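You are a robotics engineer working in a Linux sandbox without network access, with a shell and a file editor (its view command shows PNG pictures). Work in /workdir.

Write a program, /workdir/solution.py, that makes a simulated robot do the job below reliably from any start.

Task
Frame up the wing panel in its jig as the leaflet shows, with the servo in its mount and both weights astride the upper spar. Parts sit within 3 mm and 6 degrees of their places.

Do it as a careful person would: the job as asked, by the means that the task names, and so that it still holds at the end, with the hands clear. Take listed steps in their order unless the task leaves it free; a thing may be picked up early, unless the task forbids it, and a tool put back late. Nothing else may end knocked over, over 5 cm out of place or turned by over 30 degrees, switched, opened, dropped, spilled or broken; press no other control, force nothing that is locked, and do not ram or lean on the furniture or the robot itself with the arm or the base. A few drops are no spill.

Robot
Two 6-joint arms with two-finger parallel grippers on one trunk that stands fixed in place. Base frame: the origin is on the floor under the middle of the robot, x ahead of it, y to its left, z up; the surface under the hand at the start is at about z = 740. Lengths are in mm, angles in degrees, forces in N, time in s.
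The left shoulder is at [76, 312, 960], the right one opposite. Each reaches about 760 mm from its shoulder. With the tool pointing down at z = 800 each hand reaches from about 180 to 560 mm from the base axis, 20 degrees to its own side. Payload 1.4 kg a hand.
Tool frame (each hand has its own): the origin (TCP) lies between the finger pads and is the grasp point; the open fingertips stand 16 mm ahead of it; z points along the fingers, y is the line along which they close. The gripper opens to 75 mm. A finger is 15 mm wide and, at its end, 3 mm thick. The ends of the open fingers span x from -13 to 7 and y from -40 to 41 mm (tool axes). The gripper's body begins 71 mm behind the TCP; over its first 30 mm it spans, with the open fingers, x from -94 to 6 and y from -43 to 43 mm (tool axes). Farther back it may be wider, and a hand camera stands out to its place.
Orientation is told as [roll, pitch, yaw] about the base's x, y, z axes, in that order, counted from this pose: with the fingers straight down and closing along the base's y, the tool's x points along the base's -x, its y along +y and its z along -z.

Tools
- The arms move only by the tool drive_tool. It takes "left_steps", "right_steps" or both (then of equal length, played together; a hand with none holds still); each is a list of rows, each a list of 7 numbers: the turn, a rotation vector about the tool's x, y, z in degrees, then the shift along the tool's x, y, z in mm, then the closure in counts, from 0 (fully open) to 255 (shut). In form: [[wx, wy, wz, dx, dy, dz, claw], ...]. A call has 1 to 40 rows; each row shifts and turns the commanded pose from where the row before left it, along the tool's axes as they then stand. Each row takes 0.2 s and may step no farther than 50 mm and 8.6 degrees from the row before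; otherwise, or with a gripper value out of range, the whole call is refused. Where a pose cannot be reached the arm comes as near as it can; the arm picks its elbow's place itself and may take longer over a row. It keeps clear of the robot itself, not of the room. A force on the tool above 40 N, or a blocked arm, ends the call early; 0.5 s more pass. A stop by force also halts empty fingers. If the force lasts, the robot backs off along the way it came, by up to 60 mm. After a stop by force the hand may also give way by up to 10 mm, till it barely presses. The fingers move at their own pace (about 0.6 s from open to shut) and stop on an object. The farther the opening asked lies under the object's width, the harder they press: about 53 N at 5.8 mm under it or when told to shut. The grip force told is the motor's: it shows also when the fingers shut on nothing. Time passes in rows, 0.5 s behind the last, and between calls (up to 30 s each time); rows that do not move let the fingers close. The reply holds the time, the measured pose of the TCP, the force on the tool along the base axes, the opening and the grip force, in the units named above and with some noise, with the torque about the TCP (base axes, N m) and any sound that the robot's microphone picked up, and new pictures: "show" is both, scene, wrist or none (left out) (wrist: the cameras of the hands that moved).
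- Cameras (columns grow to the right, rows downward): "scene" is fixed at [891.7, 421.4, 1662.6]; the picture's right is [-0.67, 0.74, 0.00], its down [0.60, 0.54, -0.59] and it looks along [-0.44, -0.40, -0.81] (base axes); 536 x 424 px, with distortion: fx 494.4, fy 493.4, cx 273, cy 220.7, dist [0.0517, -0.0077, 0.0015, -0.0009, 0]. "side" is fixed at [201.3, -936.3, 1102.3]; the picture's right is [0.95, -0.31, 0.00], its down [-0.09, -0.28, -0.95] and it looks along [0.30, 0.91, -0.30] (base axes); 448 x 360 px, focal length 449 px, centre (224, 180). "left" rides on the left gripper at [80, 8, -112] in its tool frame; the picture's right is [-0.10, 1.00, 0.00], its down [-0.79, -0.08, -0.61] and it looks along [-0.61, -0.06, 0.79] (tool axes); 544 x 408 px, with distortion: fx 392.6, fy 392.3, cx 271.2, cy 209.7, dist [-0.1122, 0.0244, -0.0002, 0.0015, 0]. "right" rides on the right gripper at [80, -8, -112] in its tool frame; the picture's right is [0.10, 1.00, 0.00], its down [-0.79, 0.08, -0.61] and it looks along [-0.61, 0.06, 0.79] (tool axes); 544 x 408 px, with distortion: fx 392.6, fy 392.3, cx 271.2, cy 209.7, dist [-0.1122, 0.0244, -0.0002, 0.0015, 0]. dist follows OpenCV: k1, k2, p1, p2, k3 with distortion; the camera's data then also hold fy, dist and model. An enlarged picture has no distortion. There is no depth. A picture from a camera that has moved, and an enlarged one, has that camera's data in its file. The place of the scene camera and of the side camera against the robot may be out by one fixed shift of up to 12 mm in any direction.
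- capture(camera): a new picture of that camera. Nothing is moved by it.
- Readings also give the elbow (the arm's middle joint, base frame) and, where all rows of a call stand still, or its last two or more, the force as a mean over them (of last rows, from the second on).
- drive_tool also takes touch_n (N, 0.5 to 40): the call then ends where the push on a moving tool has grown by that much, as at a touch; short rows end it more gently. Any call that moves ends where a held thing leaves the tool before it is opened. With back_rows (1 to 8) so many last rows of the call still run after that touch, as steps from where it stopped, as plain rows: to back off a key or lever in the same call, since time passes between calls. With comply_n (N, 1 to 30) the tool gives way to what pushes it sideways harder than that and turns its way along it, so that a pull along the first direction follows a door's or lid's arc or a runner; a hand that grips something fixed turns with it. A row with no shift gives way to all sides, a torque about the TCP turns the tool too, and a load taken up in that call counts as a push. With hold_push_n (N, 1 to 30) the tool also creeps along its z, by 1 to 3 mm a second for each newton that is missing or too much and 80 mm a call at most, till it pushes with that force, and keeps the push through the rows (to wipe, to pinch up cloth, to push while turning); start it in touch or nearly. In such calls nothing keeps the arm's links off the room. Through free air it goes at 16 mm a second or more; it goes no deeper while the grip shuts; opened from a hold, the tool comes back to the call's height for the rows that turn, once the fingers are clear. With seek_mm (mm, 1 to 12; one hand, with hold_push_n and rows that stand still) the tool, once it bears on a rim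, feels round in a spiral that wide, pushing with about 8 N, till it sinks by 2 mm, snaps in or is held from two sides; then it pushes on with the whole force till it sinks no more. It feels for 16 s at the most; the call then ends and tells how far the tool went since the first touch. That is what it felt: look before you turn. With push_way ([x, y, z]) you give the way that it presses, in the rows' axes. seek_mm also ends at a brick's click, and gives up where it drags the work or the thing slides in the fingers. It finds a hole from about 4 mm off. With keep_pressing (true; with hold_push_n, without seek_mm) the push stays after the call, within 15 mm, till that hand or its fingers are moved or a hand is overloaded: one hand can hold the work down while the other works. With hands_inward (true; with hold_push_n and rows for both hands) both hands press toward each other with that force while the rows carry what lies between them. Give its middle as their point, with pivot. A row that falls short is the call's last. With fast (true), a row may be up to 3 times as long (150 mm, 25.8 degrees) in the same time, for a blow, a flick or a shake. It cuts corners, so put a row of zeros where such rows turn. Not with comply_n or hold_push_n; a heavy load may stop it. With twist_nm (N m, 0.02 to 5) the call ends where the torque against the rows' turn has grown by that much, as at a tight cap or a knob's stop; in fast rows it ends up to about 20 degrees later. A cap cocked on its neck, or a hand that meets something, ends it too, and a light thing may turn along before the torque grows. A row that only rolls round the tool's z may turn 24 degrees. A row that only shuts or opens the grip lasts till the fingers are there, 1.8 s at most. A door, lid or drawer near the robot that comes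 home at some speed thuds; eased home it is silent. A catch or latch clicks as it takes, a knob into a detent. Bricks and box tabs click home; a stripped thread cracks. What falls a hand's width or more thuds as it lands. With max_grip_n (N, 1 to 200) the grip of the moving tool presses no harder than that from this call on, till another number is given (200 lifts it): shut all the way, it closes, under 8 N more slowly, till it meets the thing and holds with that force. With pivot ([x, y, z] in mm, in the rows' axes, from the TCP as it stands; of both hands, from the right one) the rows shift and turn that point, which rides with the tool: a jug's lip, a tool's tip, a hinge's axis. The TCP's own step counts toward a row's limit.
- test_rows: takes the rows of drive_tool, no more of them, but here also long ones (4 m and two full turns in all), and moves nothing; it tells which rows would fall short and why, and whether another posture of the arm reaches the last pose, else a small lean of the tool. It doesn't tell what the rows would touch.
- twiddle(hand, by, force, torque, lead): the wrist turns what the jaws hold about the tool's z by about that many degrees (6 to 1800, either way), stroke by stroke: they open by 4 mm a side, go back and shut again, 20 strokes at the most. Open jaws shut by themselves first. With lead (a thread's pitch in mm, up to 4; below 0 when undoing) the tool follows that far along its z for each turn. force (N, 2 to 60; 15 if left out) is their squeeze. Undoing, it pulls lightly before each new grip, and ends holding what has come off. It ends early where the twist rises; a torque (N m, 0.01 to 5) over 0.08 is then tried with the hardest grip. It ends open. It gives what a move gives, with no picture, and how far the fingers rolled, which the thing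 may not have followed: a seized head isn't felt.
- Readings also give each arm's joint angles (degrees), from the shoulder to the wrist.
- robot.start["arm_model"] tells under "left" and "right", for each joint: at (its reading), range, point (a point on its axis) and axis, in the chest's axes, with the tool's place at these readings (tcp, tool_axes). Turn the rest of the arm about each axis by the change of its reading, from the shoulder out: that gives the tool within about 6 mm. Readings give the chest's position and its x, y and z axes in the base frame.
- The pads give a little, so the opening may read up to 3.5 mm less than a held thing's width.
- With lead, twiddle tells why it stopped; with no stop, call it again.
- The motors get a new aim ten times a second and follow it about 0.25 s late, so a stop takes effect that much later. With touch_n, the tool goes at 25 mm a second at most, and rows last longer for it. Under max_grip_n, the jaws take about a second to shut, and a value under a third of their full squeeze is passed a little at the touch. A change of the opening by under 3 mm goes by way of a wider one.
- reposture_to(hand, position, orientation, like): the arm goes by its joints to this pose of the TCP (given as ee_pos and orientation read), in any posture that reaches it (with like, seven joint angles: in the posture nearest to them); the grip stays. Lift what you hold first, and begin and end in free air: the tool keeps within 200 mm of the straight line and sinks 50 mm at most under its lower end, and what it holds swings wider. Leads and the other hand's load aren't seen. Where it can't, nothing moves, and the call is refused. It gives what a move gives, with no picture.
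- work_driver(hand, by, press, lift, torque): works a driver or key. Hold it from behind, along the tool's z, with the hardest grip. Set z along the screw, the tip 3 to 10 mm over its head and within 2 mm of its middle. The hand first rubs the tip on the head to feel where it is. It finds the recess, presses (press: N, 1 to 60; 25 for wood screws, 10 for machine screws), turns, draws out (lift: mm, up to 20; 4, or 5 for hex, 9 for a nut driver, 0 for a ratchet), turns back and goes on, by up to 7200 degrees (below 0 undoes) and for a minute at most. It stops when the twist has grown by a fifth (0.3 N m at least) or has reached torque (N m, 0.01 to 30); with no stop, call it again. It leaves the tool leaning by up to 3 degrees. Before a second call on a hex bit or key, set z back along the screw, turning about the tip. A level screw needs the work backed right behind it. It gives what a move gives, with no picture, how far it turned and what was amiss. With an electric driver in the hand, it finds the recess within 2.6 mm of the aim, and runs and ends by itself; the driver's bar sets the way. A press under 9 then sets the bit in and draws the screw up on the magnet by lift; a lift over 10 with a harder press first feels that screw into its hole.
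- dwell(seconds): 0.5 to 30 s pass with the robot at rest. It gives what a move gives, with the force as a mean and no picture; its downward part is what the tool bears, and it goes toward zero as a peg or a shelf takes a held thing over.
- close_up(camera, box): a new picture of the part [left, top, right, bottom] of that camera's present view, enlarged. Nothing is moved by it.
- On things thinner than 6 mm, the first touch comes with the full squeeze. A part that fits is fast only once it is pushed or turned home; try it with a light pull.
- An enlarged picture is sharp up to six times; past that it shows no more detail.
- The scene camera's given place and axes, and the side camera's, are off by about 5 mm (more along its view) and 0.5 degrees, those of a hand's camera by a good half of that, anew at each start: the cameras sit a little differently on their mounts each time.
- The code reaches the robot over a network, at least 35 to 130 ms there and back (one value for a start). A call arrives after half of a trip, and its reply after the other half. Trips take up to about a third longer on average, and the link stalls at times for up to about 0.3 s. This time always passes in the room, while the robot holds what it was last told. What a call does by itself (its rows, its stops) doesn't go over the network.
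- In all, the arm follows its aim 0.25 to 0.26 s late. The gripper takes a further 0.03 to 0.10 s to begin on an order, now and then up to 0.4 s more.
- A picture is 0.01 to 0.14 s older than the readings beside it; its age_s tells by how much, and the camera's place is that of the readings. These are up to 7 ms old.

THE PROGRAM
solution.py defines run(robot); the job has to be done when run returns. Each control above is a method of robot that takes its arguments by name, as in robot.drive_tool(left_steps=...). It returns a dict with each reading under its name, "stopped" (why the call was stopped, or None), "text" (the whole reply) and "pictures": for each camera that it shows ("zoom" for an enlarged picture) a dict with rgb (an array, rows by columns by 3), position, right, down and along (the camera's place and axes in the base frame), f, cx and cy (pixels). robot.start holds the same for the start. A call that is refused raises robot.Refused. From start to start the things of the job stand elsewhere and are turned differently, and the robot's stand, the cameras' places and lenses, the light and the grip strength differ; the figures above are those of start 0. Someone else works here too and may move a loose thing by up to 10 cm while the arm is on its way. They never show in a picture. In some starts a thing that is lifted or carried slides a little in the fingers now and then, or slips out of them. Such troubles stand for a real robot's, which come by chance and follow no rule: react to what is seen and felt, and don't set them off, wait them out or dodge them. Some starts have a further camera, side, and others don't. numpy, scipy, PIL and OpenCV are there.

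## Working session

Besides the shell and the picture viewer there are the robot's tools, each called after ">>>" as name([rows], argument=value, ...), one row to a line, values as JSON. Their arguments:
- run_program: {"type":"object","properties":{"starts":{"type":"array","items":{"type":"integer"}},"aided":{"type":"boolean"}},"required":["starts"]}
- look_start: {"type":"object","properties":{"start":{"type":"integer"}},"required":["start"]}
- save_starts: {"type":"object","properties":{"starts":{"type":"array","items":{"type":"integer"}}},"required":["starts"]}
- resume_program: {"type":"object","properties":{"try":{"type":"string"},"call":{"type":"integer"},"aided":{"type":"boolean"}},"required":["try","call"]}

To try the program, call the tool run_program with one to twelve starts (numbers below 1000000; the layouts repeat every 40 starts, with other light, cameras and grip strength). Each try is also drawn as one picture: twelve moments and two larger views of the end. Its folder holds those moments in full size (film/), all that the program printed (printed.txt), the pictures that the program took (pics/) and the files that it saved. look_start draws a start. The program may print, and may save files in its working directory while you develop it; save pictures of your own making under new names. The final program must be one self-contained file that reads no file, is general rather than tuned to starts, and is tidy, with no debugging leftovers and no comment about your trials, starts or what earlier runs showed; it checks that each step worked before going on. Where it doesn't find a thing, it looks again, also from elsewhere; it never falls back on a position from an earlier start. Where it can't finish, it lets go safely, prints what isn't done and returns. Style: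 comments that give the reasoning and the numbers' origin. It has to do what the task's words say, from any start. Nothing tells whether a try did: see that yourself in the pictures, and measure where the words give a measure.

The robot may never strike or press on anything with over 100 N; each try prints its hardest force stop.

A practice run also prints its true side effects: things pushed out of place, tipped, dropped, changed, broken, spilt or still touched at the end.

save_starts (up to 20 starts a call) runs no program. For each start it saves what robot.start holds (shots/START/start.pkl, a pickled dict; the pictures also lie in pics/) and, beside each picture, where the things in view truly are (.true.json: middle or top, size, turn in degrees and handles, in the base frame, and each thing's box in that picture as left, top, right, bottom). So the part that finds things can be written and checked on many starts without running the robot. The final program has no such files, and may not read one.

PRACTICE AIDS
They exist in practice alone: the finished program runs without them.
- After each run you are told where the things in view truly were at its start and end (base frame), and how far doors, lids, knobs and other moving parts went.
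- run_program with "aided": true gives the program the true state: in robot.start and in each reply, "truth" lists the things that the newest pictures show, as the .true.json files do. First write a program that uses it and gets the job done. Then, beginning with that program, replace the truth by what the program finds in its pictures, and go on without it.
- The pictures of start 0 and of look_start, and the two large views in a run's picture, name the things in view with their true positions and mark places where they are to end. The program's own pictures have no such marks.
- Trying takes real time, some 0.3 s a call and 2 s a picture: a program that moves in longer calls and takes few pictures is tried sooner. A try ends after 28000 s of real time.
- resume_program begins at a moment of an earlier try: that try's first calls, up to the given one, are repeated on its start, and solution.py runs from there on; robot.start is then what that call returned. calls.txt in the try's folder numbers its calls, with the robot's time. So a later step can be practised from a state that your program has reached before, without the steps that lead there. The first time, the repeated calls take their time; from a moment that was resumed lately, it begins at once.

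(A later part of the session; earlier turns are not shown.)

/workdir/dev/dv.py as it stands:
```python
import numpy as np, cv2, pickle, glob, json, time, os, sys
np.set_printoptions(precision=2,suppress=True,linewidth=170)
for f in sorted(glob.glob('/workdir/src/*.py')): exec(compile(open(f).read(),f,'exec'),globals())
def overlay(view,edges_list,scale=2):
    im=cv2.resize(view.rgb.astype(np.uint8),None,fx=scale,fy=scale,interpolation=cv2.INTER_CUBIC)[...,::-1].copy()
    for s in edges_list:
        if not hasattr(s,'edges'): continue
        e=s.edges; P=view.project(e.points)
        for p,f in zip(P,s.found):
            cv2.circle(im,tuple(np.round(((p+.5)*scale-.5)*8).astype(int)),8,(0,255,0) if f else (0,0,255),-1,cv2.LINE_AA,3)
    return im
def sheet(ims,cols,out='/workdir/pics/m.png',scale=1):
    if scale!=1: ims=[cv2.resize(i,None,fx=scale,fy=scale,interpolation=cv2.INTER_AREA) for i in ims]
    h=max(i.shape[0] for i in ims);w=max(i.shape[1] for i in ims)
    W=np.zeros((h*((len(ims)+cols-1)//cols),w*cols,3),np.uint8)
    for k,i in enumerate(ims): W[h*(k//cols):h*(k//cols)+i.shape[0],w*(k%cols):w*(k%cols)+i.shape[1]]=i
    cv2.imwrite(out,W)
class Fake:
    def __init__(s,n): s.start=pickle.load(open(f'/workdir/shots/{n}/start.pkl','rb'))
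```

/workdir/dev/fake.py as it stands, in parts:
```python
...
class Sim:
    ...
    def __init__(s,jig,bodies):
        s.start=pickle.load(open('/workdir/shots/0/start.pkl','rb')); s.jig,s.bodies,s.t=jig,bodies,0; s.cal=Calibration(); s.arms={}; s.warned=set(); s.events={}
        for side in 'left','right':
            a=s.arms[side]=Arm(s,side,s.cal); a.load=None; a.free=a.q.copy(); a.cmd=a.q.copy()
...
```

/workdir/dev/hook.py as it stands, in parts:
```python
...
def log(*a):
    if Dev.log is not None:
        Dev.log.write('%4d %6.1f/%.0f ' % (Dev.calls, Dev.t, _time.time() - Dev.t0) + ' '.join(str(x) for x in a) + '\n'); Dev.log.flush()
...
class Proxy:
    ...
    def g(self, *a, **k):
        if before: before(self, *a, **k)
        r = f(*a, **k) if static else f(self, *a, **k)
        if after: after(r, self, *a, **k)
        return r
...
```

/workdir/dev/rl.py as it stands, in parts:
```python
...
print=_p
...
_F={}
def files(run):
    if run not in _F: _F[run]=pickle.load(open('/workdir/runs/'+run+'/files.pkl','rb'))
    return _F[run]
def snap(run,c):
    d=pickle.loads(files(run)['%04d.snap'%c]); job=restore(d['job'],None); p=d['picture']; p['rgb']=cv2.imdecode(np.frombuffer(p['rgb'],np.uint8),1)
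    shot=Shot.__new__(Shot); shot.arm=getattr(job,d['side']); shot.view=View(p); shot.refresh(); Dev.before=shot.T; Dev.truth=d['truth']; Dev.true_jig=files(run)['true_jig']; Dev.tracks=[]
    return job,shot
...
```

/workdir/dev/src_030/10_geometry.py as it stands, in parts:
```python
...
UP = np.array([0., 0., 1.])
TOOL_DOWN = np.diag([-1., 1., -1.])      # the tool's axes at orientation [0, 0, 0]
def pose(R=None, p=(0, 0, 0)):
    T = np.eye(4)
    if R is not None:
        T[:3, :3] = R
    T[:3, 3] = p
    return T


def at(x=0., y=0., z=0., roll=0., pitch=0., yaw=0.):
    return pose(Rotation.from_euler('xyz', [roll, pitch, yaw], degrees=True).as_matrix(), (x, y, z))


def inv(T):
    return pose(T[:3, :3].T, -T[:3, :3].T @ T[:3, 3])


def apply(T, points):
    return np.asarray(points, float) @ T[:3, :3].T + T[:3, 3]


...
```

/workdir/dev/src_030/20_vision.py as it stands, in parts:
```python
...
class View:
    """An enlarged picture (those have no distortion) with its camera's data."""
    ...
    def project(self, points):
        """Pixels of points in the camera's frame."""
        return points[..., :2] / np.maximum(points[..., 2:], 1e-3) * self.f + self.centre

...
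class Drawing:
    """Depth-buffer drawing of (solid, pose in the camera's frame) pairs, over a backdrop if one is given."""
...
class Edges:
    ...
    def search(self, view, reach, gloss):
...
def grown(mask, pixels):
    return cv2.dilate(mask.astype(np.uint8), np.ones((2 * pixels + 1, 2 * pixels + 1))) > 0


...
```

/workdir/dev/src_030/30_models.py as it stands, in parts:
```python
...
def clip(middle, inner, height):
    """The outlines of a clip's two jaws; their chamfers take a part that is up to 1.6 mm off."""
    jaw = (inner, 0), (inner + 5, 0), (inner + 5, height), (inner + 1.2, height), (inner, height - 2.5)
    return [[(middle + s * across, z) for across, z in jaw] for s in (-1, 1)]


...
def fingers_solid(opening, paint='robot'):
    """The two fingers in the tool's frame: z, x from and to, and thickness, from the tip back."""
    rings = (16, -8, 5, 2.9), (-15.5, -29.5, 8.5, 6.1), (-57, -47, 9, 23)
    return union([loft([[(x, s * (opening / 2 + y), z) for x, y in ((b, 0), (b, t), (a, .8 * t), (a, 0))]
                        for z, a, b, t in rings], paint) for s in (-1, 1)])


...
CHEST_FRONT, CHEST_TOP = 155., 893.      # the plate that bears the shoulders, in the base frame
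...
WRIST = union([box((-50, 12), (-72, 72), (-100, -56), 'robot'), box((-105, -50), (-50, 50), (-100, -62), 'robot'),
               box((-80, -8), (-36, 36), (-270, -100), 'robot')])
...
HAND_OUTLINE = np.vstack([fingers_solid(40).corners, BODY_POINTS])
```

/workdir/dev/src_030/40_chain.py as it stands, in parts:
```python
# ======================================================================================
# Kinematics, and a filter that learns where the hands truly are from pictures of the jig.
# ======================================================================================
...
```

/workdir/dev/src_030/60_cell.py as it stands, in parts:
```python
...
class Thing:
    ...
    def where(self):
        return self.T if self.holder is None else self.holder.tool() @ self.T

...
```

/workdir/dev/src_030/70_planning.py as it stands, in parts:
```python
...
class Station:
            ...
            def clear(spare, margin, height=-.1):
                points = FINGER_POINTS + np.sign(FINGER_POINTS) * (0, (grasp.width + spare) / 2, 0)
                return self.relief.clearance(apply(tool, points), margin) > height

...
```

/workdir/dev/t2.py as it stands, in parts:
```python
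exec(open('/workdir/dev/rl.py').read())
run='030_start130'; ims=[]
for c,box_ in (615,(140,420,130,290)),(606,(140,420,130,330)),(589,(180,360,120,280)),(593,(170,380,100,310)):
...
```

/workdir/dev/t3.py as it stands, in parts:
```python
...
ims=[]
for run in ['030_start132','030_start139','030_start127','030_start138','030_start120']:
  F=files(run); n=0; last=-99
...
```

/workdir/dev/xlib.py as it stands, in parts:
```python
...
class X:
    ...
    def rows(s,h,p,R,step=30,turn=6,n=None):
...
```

>>> run_program(starts=[138], aided=true)

```text
start 138: the program ran to its end; ended at 87 s after 192 calls; force stops 0; side effects: none; picture: runs/032_start138/film.png
truly, at the start (base frame, mm): brown root rib middle [452.0, 197.0, 766.0], turned -90.0 degrees; brown root rib middle [452.0, 337.0, 766.0], turned -90.0 degrees; balsa rib middle [452.0, 365.0, 766.0], turned -90.0 degrees; balsa rib middle [452.0, 141.0, 766.0], turned -90.0 degrees; orange servo rib middle [452.0, 281.0, 766.0], turned -90.0 degrees; orange servo rib middle [452.0, 169.0, 766.0], turned -90.0 degrees; balsa rib middle [452.0, 253.0, 766.0], turned -90.0 degrees; balsa rib middle [452.0, 309.0, 766.0], turned -90.0 degrees; balsa rib middle [452.0, 225.0, 766.0], turned -90.0 degrees; spruce spar middle [382.0, -282.0, 768.0], turned 0.0 degrees; spruce spar middle [382.0, -356.0, 768.0], turned 0.0 degrees; carbon spar middle [382.0, -319.0, 767.0], turned 0.0 degrees; carbon spar middle [382.0, -393.0, 767.0], turned 0.0 degrees; leading edge strip middle [382.0, -430.0, 770.0], turned 0.0 degrees; trailing edge strip middle [382.0, -474.0, 768.0], turned 0.0 degrees; servo mount middle [253.0, -71.0, 757.0], turned 145.0 degrees
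truly, at the end (base frame, mm): brown root rib middle [452.0, 197.0, 766.0], turned -90.0 degrees; brown root rib middle [452.0, 337.0, 766.0], turned -90.0 degrees; balsa rib middle [452.0, 365.0, 766.0], turned -90.0 degrees; balsa rib middle [452.0, 141.0, 766.0], turned -90.0 degrees; orange servo rib middle [452.0, 281.0, 766.0], turned -90.0 degrees; orange servo rib middle [452.0, 169.0, 766.0], turned -90.0 degrees; balsa rib middle [452.0, 253.0, 766.0], turned -90.0 degrees; balsa rib middle [452.0, 309.0, 766.0], turned -90.0 degrees; balsa rib middle [452.0, 225.0, 766.0], turned -90.0 degrees; spruce spar middle [382.0, -282.0, 768.0], turned 0.0 degrees; spruce spar middle [382.0, -356.0, 768.0], turned 0.0 degrees; carbon spar middle [382.0, -319.0, 767.0], turned 0.0 degrees; carbon spar middle [382.0, -393.0, 767.0], turned 0.0 degrees; leading edge strip middle [382.0, -430.0, 770.0], turned 0.0 degrees; trailing edge strip middle [382.0, -474.0, 768.0], turned 0.0 degrees; servo mount middle [253.0, -71.0, 757.0], turned 145.0 degrees
[192] halted
calls 192 pics 10 t 87 real 145
```

```bash
cd /workdir; cat > dev/t4.py <<'E'
exec(open('/workdir/dev/rl.py').read())
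import re
P=files('032_start138')['probe']; print(P[1][5][:400]); rows={}
for side,y,z,yaw,pitch,text in P:
    m=re.search(r'row 2: ([^;]*); short by ([\d.]+) mm and ([\d.]+)',text)
    if 'row 1' in text or not m: s='   -    '
    else:
        x=120+float(m[2]); T=at(x,y,z,0,pitch,yaw)@pose(TOOL_DOWN); p=apply(T,HAND_OUTLINE); g=np.maximum(p[:,0]-CHEST_FRONT,p[:,2]-CHEST_TOP); i=g.argmin(); h=HAND_OUTLINE[i]
        part='c' if h[0]>60 else 'f' if h[2]>-56 else 'm' if h[0]<-90 else 'r' if abs(h[1])>60 else 'w'
        s='%3.0f%s%+3.0f%s'%(x,'b' if 'body' in m[1] else 'j',g[i],part)
    rows.setdefault((side[0],z,yaw),[]).append(s)
print('pitch -25 0 15 25 35 45')
for k,v in rows.items(): print(k,' | '.join(v))
E
python3 dev/t4.py
```

```text
right hand would fall short: row 2 (row 2: the arm would meet the robot's body; short by 53.0 mm and 0.0 degrees; no clear posture reaches the last pose from here)
pitch -25 0 15 25 35 45
('r', 762, 0) 310b -1c | 173b-26c | 162b-11c | 156b-10f | 150b-18f |    -    
('r', 762, 30) 289b-12c | 196b-26c | 183b-11c | 178b -5c |    -     |    -    
('r', 762, -30) 297b -4c | 194b-26c | 182b-11c | 177b -6c | 171b -7f | 165b-14f
('r', 762, 60) 237b-15c | 210b-17c | 203b-13r | 198b-13r |    -     |    -    
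('r', 762, -60) 255j +3c | 209b-18c | 202b-14r | 197b-14r | 194b-12r | 190b-12r
('r', 762, 90) 213b-14r | 213b-14r | 213b-14r | 213b-14r | 213b-14r |    -    
('r', 762, -90)    -     |    -     |    -     | 321j+94r | 301j+74r | 297j+70r
('r', 790, 0) 308b -3c | 171b +2c | 170b +6f | 170b +4f | 169b +1f |    -    
('r', 790, 30) 289b-12c | 196b -5r | 184b -4r | 183b +3r |    -     |    -    
('r', 790, -30) 295b -6c | 194b -7r | 184b -4r | 182b +2r | 182b +4f | 182b +3f
('r', 790, 60) 236b-16c | 210b-13r | 203b-13r | 198b-13r |    -     |    -    
('r', 790, -60) 255j +3c | 209b-14r | 202b-14r | 197b-14r | 194b-12r | 192b-10r
('r', 790, 90) 213b-14r | 213b-14r | 213b-14r | 213b-14r | 213b-14r |    -    
('r', 790, -90)    -     |    -     |    -     | 321j+94r | 301j+74r | 298j+71r
('l', 762, 0) 310b -1c | 173b-26c | 164b-11c | 157b -9f | 149b-19f |    -    
('l', 762, 30) 299b -2c | 193b-26c | 184b-11c | 177b -6c | 172b -6f | 165b-14f
('l', 762, -30) 290b-11c | 195b-26c | 184b-11c | 178b -5c |    -     |    -    
('l', 762, 60) 271j+19c | 209b-18c | 202b-14r | 198b-13r | 194b-12r | 190b-12r
('l', 762, -60) 236b-16c | 211b-16c | 204b-12r | 200b-11r |    -     |    -    
('l', 762, 90)    -     |    -     |    -     |    -     |    -     |    -    
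('l', 762, -90) 215b-12r | 215b-12r | 215b-12r | 215b-12r | 215b-12r |    -    
('l', 790, 0) 309b -2c | 173b +2c | 172b +8f | 170b +4f | 169b +1f |    -    
('l', 790, 30) 295b -6c | 193b -8r | 184b -4r | 183b +3r | 184b +6f | 184b +5f
('l', 790, -30) 290b-11c | 195b -6r | 184b -4r | 184b +4r |    -     |    -    
('l', 790, 60) 271j+19c | 209b-14r | 202b-14r | 198b-13r | 194b-12r | 192b-10r
('l', 790, -60) 236b-16c | 211b-12r | 204b-12r | 198b-13r |    -     |    -    
('l', 790, 90)    -     |    -     |    -     |    -     |    -     |    -    
('l', 790, -90) 215b-12r | 215b-12r | 215b-12r | 215b-12r |    -     |    -    
```

```bash
cd /workdir; cat > dev/t5.py <<'E'
exec(open('/workdir/dev/rl.py').read())
ims=[]
def draw(view,C,tag):
    im=cv2.resize((255*(view.rgb/255)**.55).astype(np.uint8)[...,::-1],None,fx=1.5,fy=1.5).copy()
    for (x,z),col in ((155,893),(0,0,255)),((155,825),(255,0,0)),((155,860),(0,255,0)):
        P=apply(inv(C),[(x,y,z) for y in np.arange(-470,470,10)]); P=P[P[:,2]>20]
        for p in view.project(P)*1.5: cv2.circle(im,tuple(p.astype(int)),2,col,-1)
    cv2.putText(im,tag+' cam %s'%C[:3,3].round(),(5,22),0,.7,(0,255,255),2); ims.append(im)
for run,c in ('030_start130',590),('030_start130',594),('030_start130',597):
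    job,shot=snap(run,c); draw(shot.view,job.calibration.jig@shot.T,str(c))
st=pickle.load(open('/workdir/shots/0/start.pkl','rb')); v=View(st['pictures']['side']); draw(v,v.told,'side')
sheet(ims,2)
E
python3 dev/t5.py
```

```text
(no output)
```

View /workdir/pics/m.png

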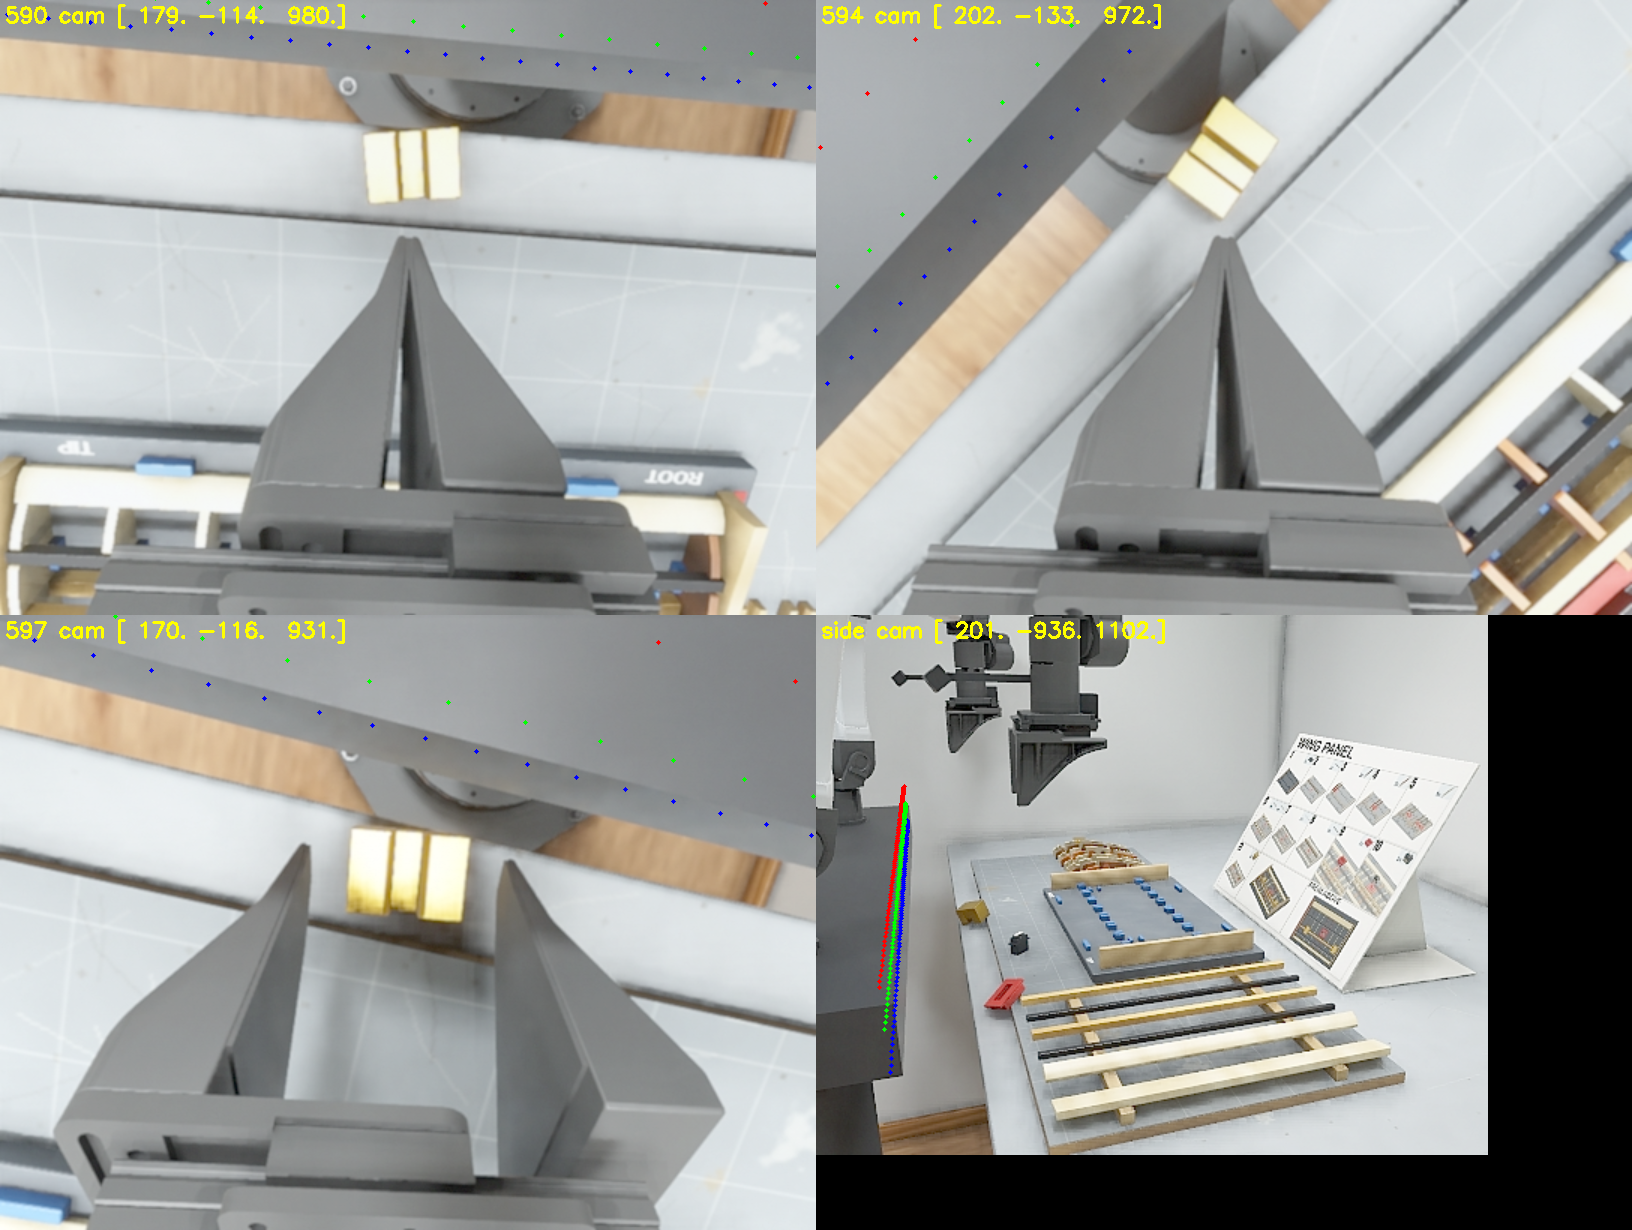

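```bash
cd /workdir; cat > dev/t6.py <<'E'
exec(open('/workdir/dev/rl.py').read())
xs,zs=np.arange(130,190,1.),np.arange(780,910,1.5); X,Z=np.meshgrid(xs,zs)
ims=[]
for run in ['030_start130','030_start138','030_start120','030_start132']:
  F=files(run); acc=np.zeros(X.shape); cnt=np.zeros(X.shape); seen=[]
  for k in sorted(k for k in F if k.endswith('.snap'))[10:]:
    c=int(k[:4]); job,shot=snap(run,c); C=job.calibration.jig@shot.T
    if shot.view.f>450 or C[0,3]>420 or shot.arm.parked or any(np.linalg.norm(C[:3,3]-s)<25 for s in seen): continue
    tool=inv(shot.T)@shot.arm.tool(); d=Drawing(shot.view,[(fingers_solid(shot.arm.opening),tool),(WRIST,tool)],UP); ok=~grown(d.face>0,8)
    g=np.log(cv2.GaussianBlur(shot.view.rgb.mean(2),(0,0),1.5)+10); G=np.clip(np.hypot(cv2.Sobel(g,-1,1,0),cv2.Sobel(g,-1,0,1)),0,.25)
    ys=np.clip(C[1,3]+np.arange(-200,200,10),-420,420)
    P=apply(inv(C),np.stack([np.repeat(X[...,None],len(ys),2),np.broadcast_to(ys,X.shape+ys.shape),np.repeat(Z[...,None],len(ys),2)],-1).reshape(-1,3))
    px=shot.view.project(P).round().astype(int); inside=(P[:,2]>20)&(px>2).all(1)&(px<(541,405)).all(1); px=np.clip(px,0,(543,407)); inside&=ok[px[:,1],px[:,0]]
    v=(G[px[:,1],px[:,0]]*inside).reshape(X.shape+(-1,)); n=inside.reshape(X.shape+(-1,)).sum(2)
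    if (n>4).mean()<.3: continue
    seen.append(C[:3,3]); acc+=np.where(n>4,v.sum(2)/np.maximum(n,1),0); cnt+=n>4
  A=acc/(cnt+2); B=A.copy(); out=[]
  for _ in range(3):
    i=np.unravel_index(B.argmax(),B.shape); out.append((X[i],Z[i],round(B[i],3))); B[abs(Z-Z[i])<15]=0
  print(run,len(seen),out); ims.append(cv2.resize(cv2.applyColorMap((A/A.max()*255).astype(np.uint8)[::-1],cv2.COLORMAP_JET),None,fx=4,fy=6,interpolation=0)); _F.clear()
sheet(ims,4)
E
python3 dev/t6.py | sed 's/np.float64//g'
```

```text
030_start130 17 [((173.0), (780.0), (0.172)), ((157.0), (858.0), (0.165)), ((165.0), (903.0), (0.161))]
030_start138 17 [((169.0), (865.5), (0.122)), ((166.0), (795.0), (0.12)), ((170.0), (880.5), (0.116))]
030_start120 3 [((189.0), (895.5), (0.133)), ((175.0), (862.5), (0.104)), ((185.0), (843.0), (0.103))]
030_start132 0 [((130.0), (780.0), (0.0)), ((130.0), (780.0), (0.0)), ((130.0), (780.0), (0.0))]/workdir/dev/t6.py:20: RuntimeWarning: invalid value encountered in divide
  print(run,len(seen),out); ims.append(cv2.resize(cv2.applyColorMap((A/A.max()*255).astype(np.uint8)[::-1],cv2.COLORMAP_JET),None,fx=4,fy=6,interpolation=0)); _F.clear()
/workdir/dev/t6.py:20: RuntimeWarning: invalid value encountered in cast
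  print(run,len(seen),out); ims.append(cv2.resize(cv2.applyColorMap((A/A.max()*255).astype(np.uint8)[::-1],cv2.COLORMAP_JET),None,fx=4,fy=6,interpolation=0)); _F.clear()
```

View /workdir/pics/m.png

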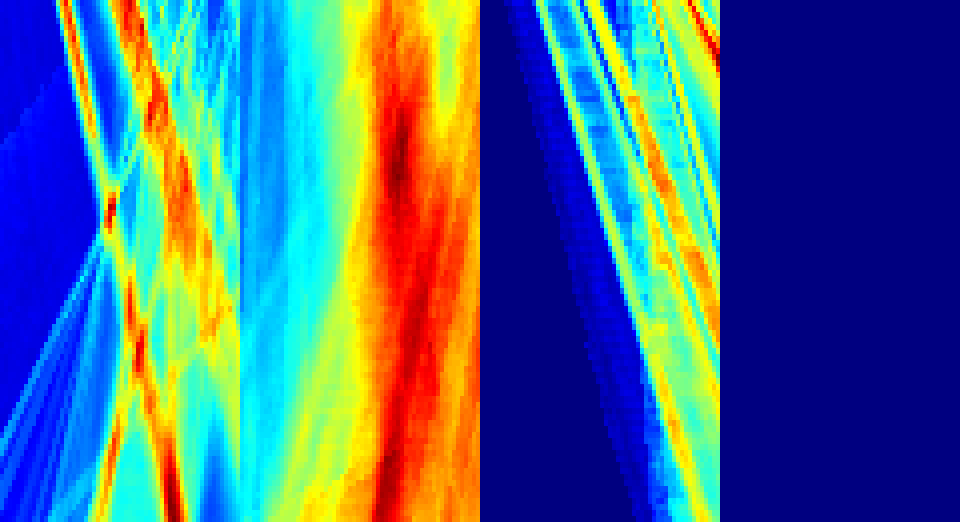

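```bash
cd /workdir; ls; wc -l src/*; cat src/00_head* src/10_geometry*
```

```text
dev
mont.py
pics
runs
shots
solution.py
src
start0
     9 src/00_head.py
    94 src/10_geometry.py
   431 src/20_vision.py
   113 src/30_models.py
   123 src/35_kinds.py
   139 src/40_chain.py
   256 src/50_arm.py
   336 src/60_cell.py
   309 src/65_finding.py
   194 src/70_planning.py
   163 src/80_handling.py
   188 src/90_job.py
  2355 total
"""Frames up a model wing panel in its jig, in the order of the leaflet."""
from itertools import product

import cv2
import numpy as np
from scipy.optimize import linear_sum_assignment
from scipy.spatial.transform import Rotation


# ======================================================================================
# Poses.  A pose is a 4x4 matrix in mm; a twist is (turn vector in rad, shift in mm).
# ======================================================================================

DEG = np.pi / 180
UP = np.array([0., 0., 1.])
TOOL_DOWN = np.diag([-1., 1., -1.])      # the tool's axes at orientation [0, 0, 0]


def pose(R=None, p=(0, 0, 0)):
    T = np.eye(4)
    if R is not None:
        T[:3, :3] = R
    T[:3, 3] = p
    return T


def at(x=0., y=0., z=0., roll=0., pitch=0., yaw=0.):
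    return pose(Rotation.from_euler('xyz', [roll, pitch, yaw], degrees=True).as_matrix(), (x, y, z))


def inv(T):
    return pose(T[:3, :3].T, -T[:3, :3].T @ T[:3, 3])


def apply(T, points):
    return np.asarray(points, float) @ T[:3, :3].T + T[:3, 3]


def turn(vector):
    return cv2.Rodrigues(np.asarray(vector, float))[0]


def turn_vector(R):
    return Rotation.from_matrix(R).as_rotvec()


def from_twist(t):
    return pose(turn(t[:3]), t[3:])


def to_twist(T):
    return np.r_[turn_vector(T[:3, :3]), T[:3, 3]]


def cross_matrix(v):
    return np.array([[0, -v[2], v[1]], [v[2], 0, -v[0]], [-v[1], v[0], 0]])


def adjoint(T):
    """Carries a twist from the frame T into the frame that T is given in."""
    A = np.zeros((6, 6))
    A[:3, :3] = A[3:, 3:] = T[:3, :3]
    A[3:, :3] = cross_matrix(T[:3, 3]) @ T[:3, :3]
    return A


def spread(degrees, mm):
    """Covariance of a twist from its standard deviations (one number, or one per axis)."""
    return np.diag(np.r_[np.ones(3) * degrees * DEG, np.ones(3) * mm] ** 2)


def carried(T, cov):
    A = adjoint(T)
    return A @ cov @ A.T


def shifted(T, by):
    return pose(T[:3, :3], T[:3, 3] + by)


def swung(T, point, vector):
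    """The pose turned about a point by a turn vector."""
    return at(*point) @ pose(turn(vector)) @ at(*-point) @ T


def heading(T):
    return np.degrees(np.arctan2(T[1, 0], T[0, 0]))


def tilt(T):
    return np.degrees(np.arccos(np.clip(T[2, 2], -1, 1)))


def long_axis(points):
    """The level direction in which points spread most."""
    return np.r_[np.linalg.svd(points[:, :2] - points[:, :2].mean(0), full_matrices=False)[2][0], 0]


def gap(A, B):
    """Distance (mm) and angle (degrees) between two poses."""
    t = to_twist(inv(A) @ B)
    return np.linalg.norm(t[3:]), np.degrees(np.linalg.norm(t[:3]))
```

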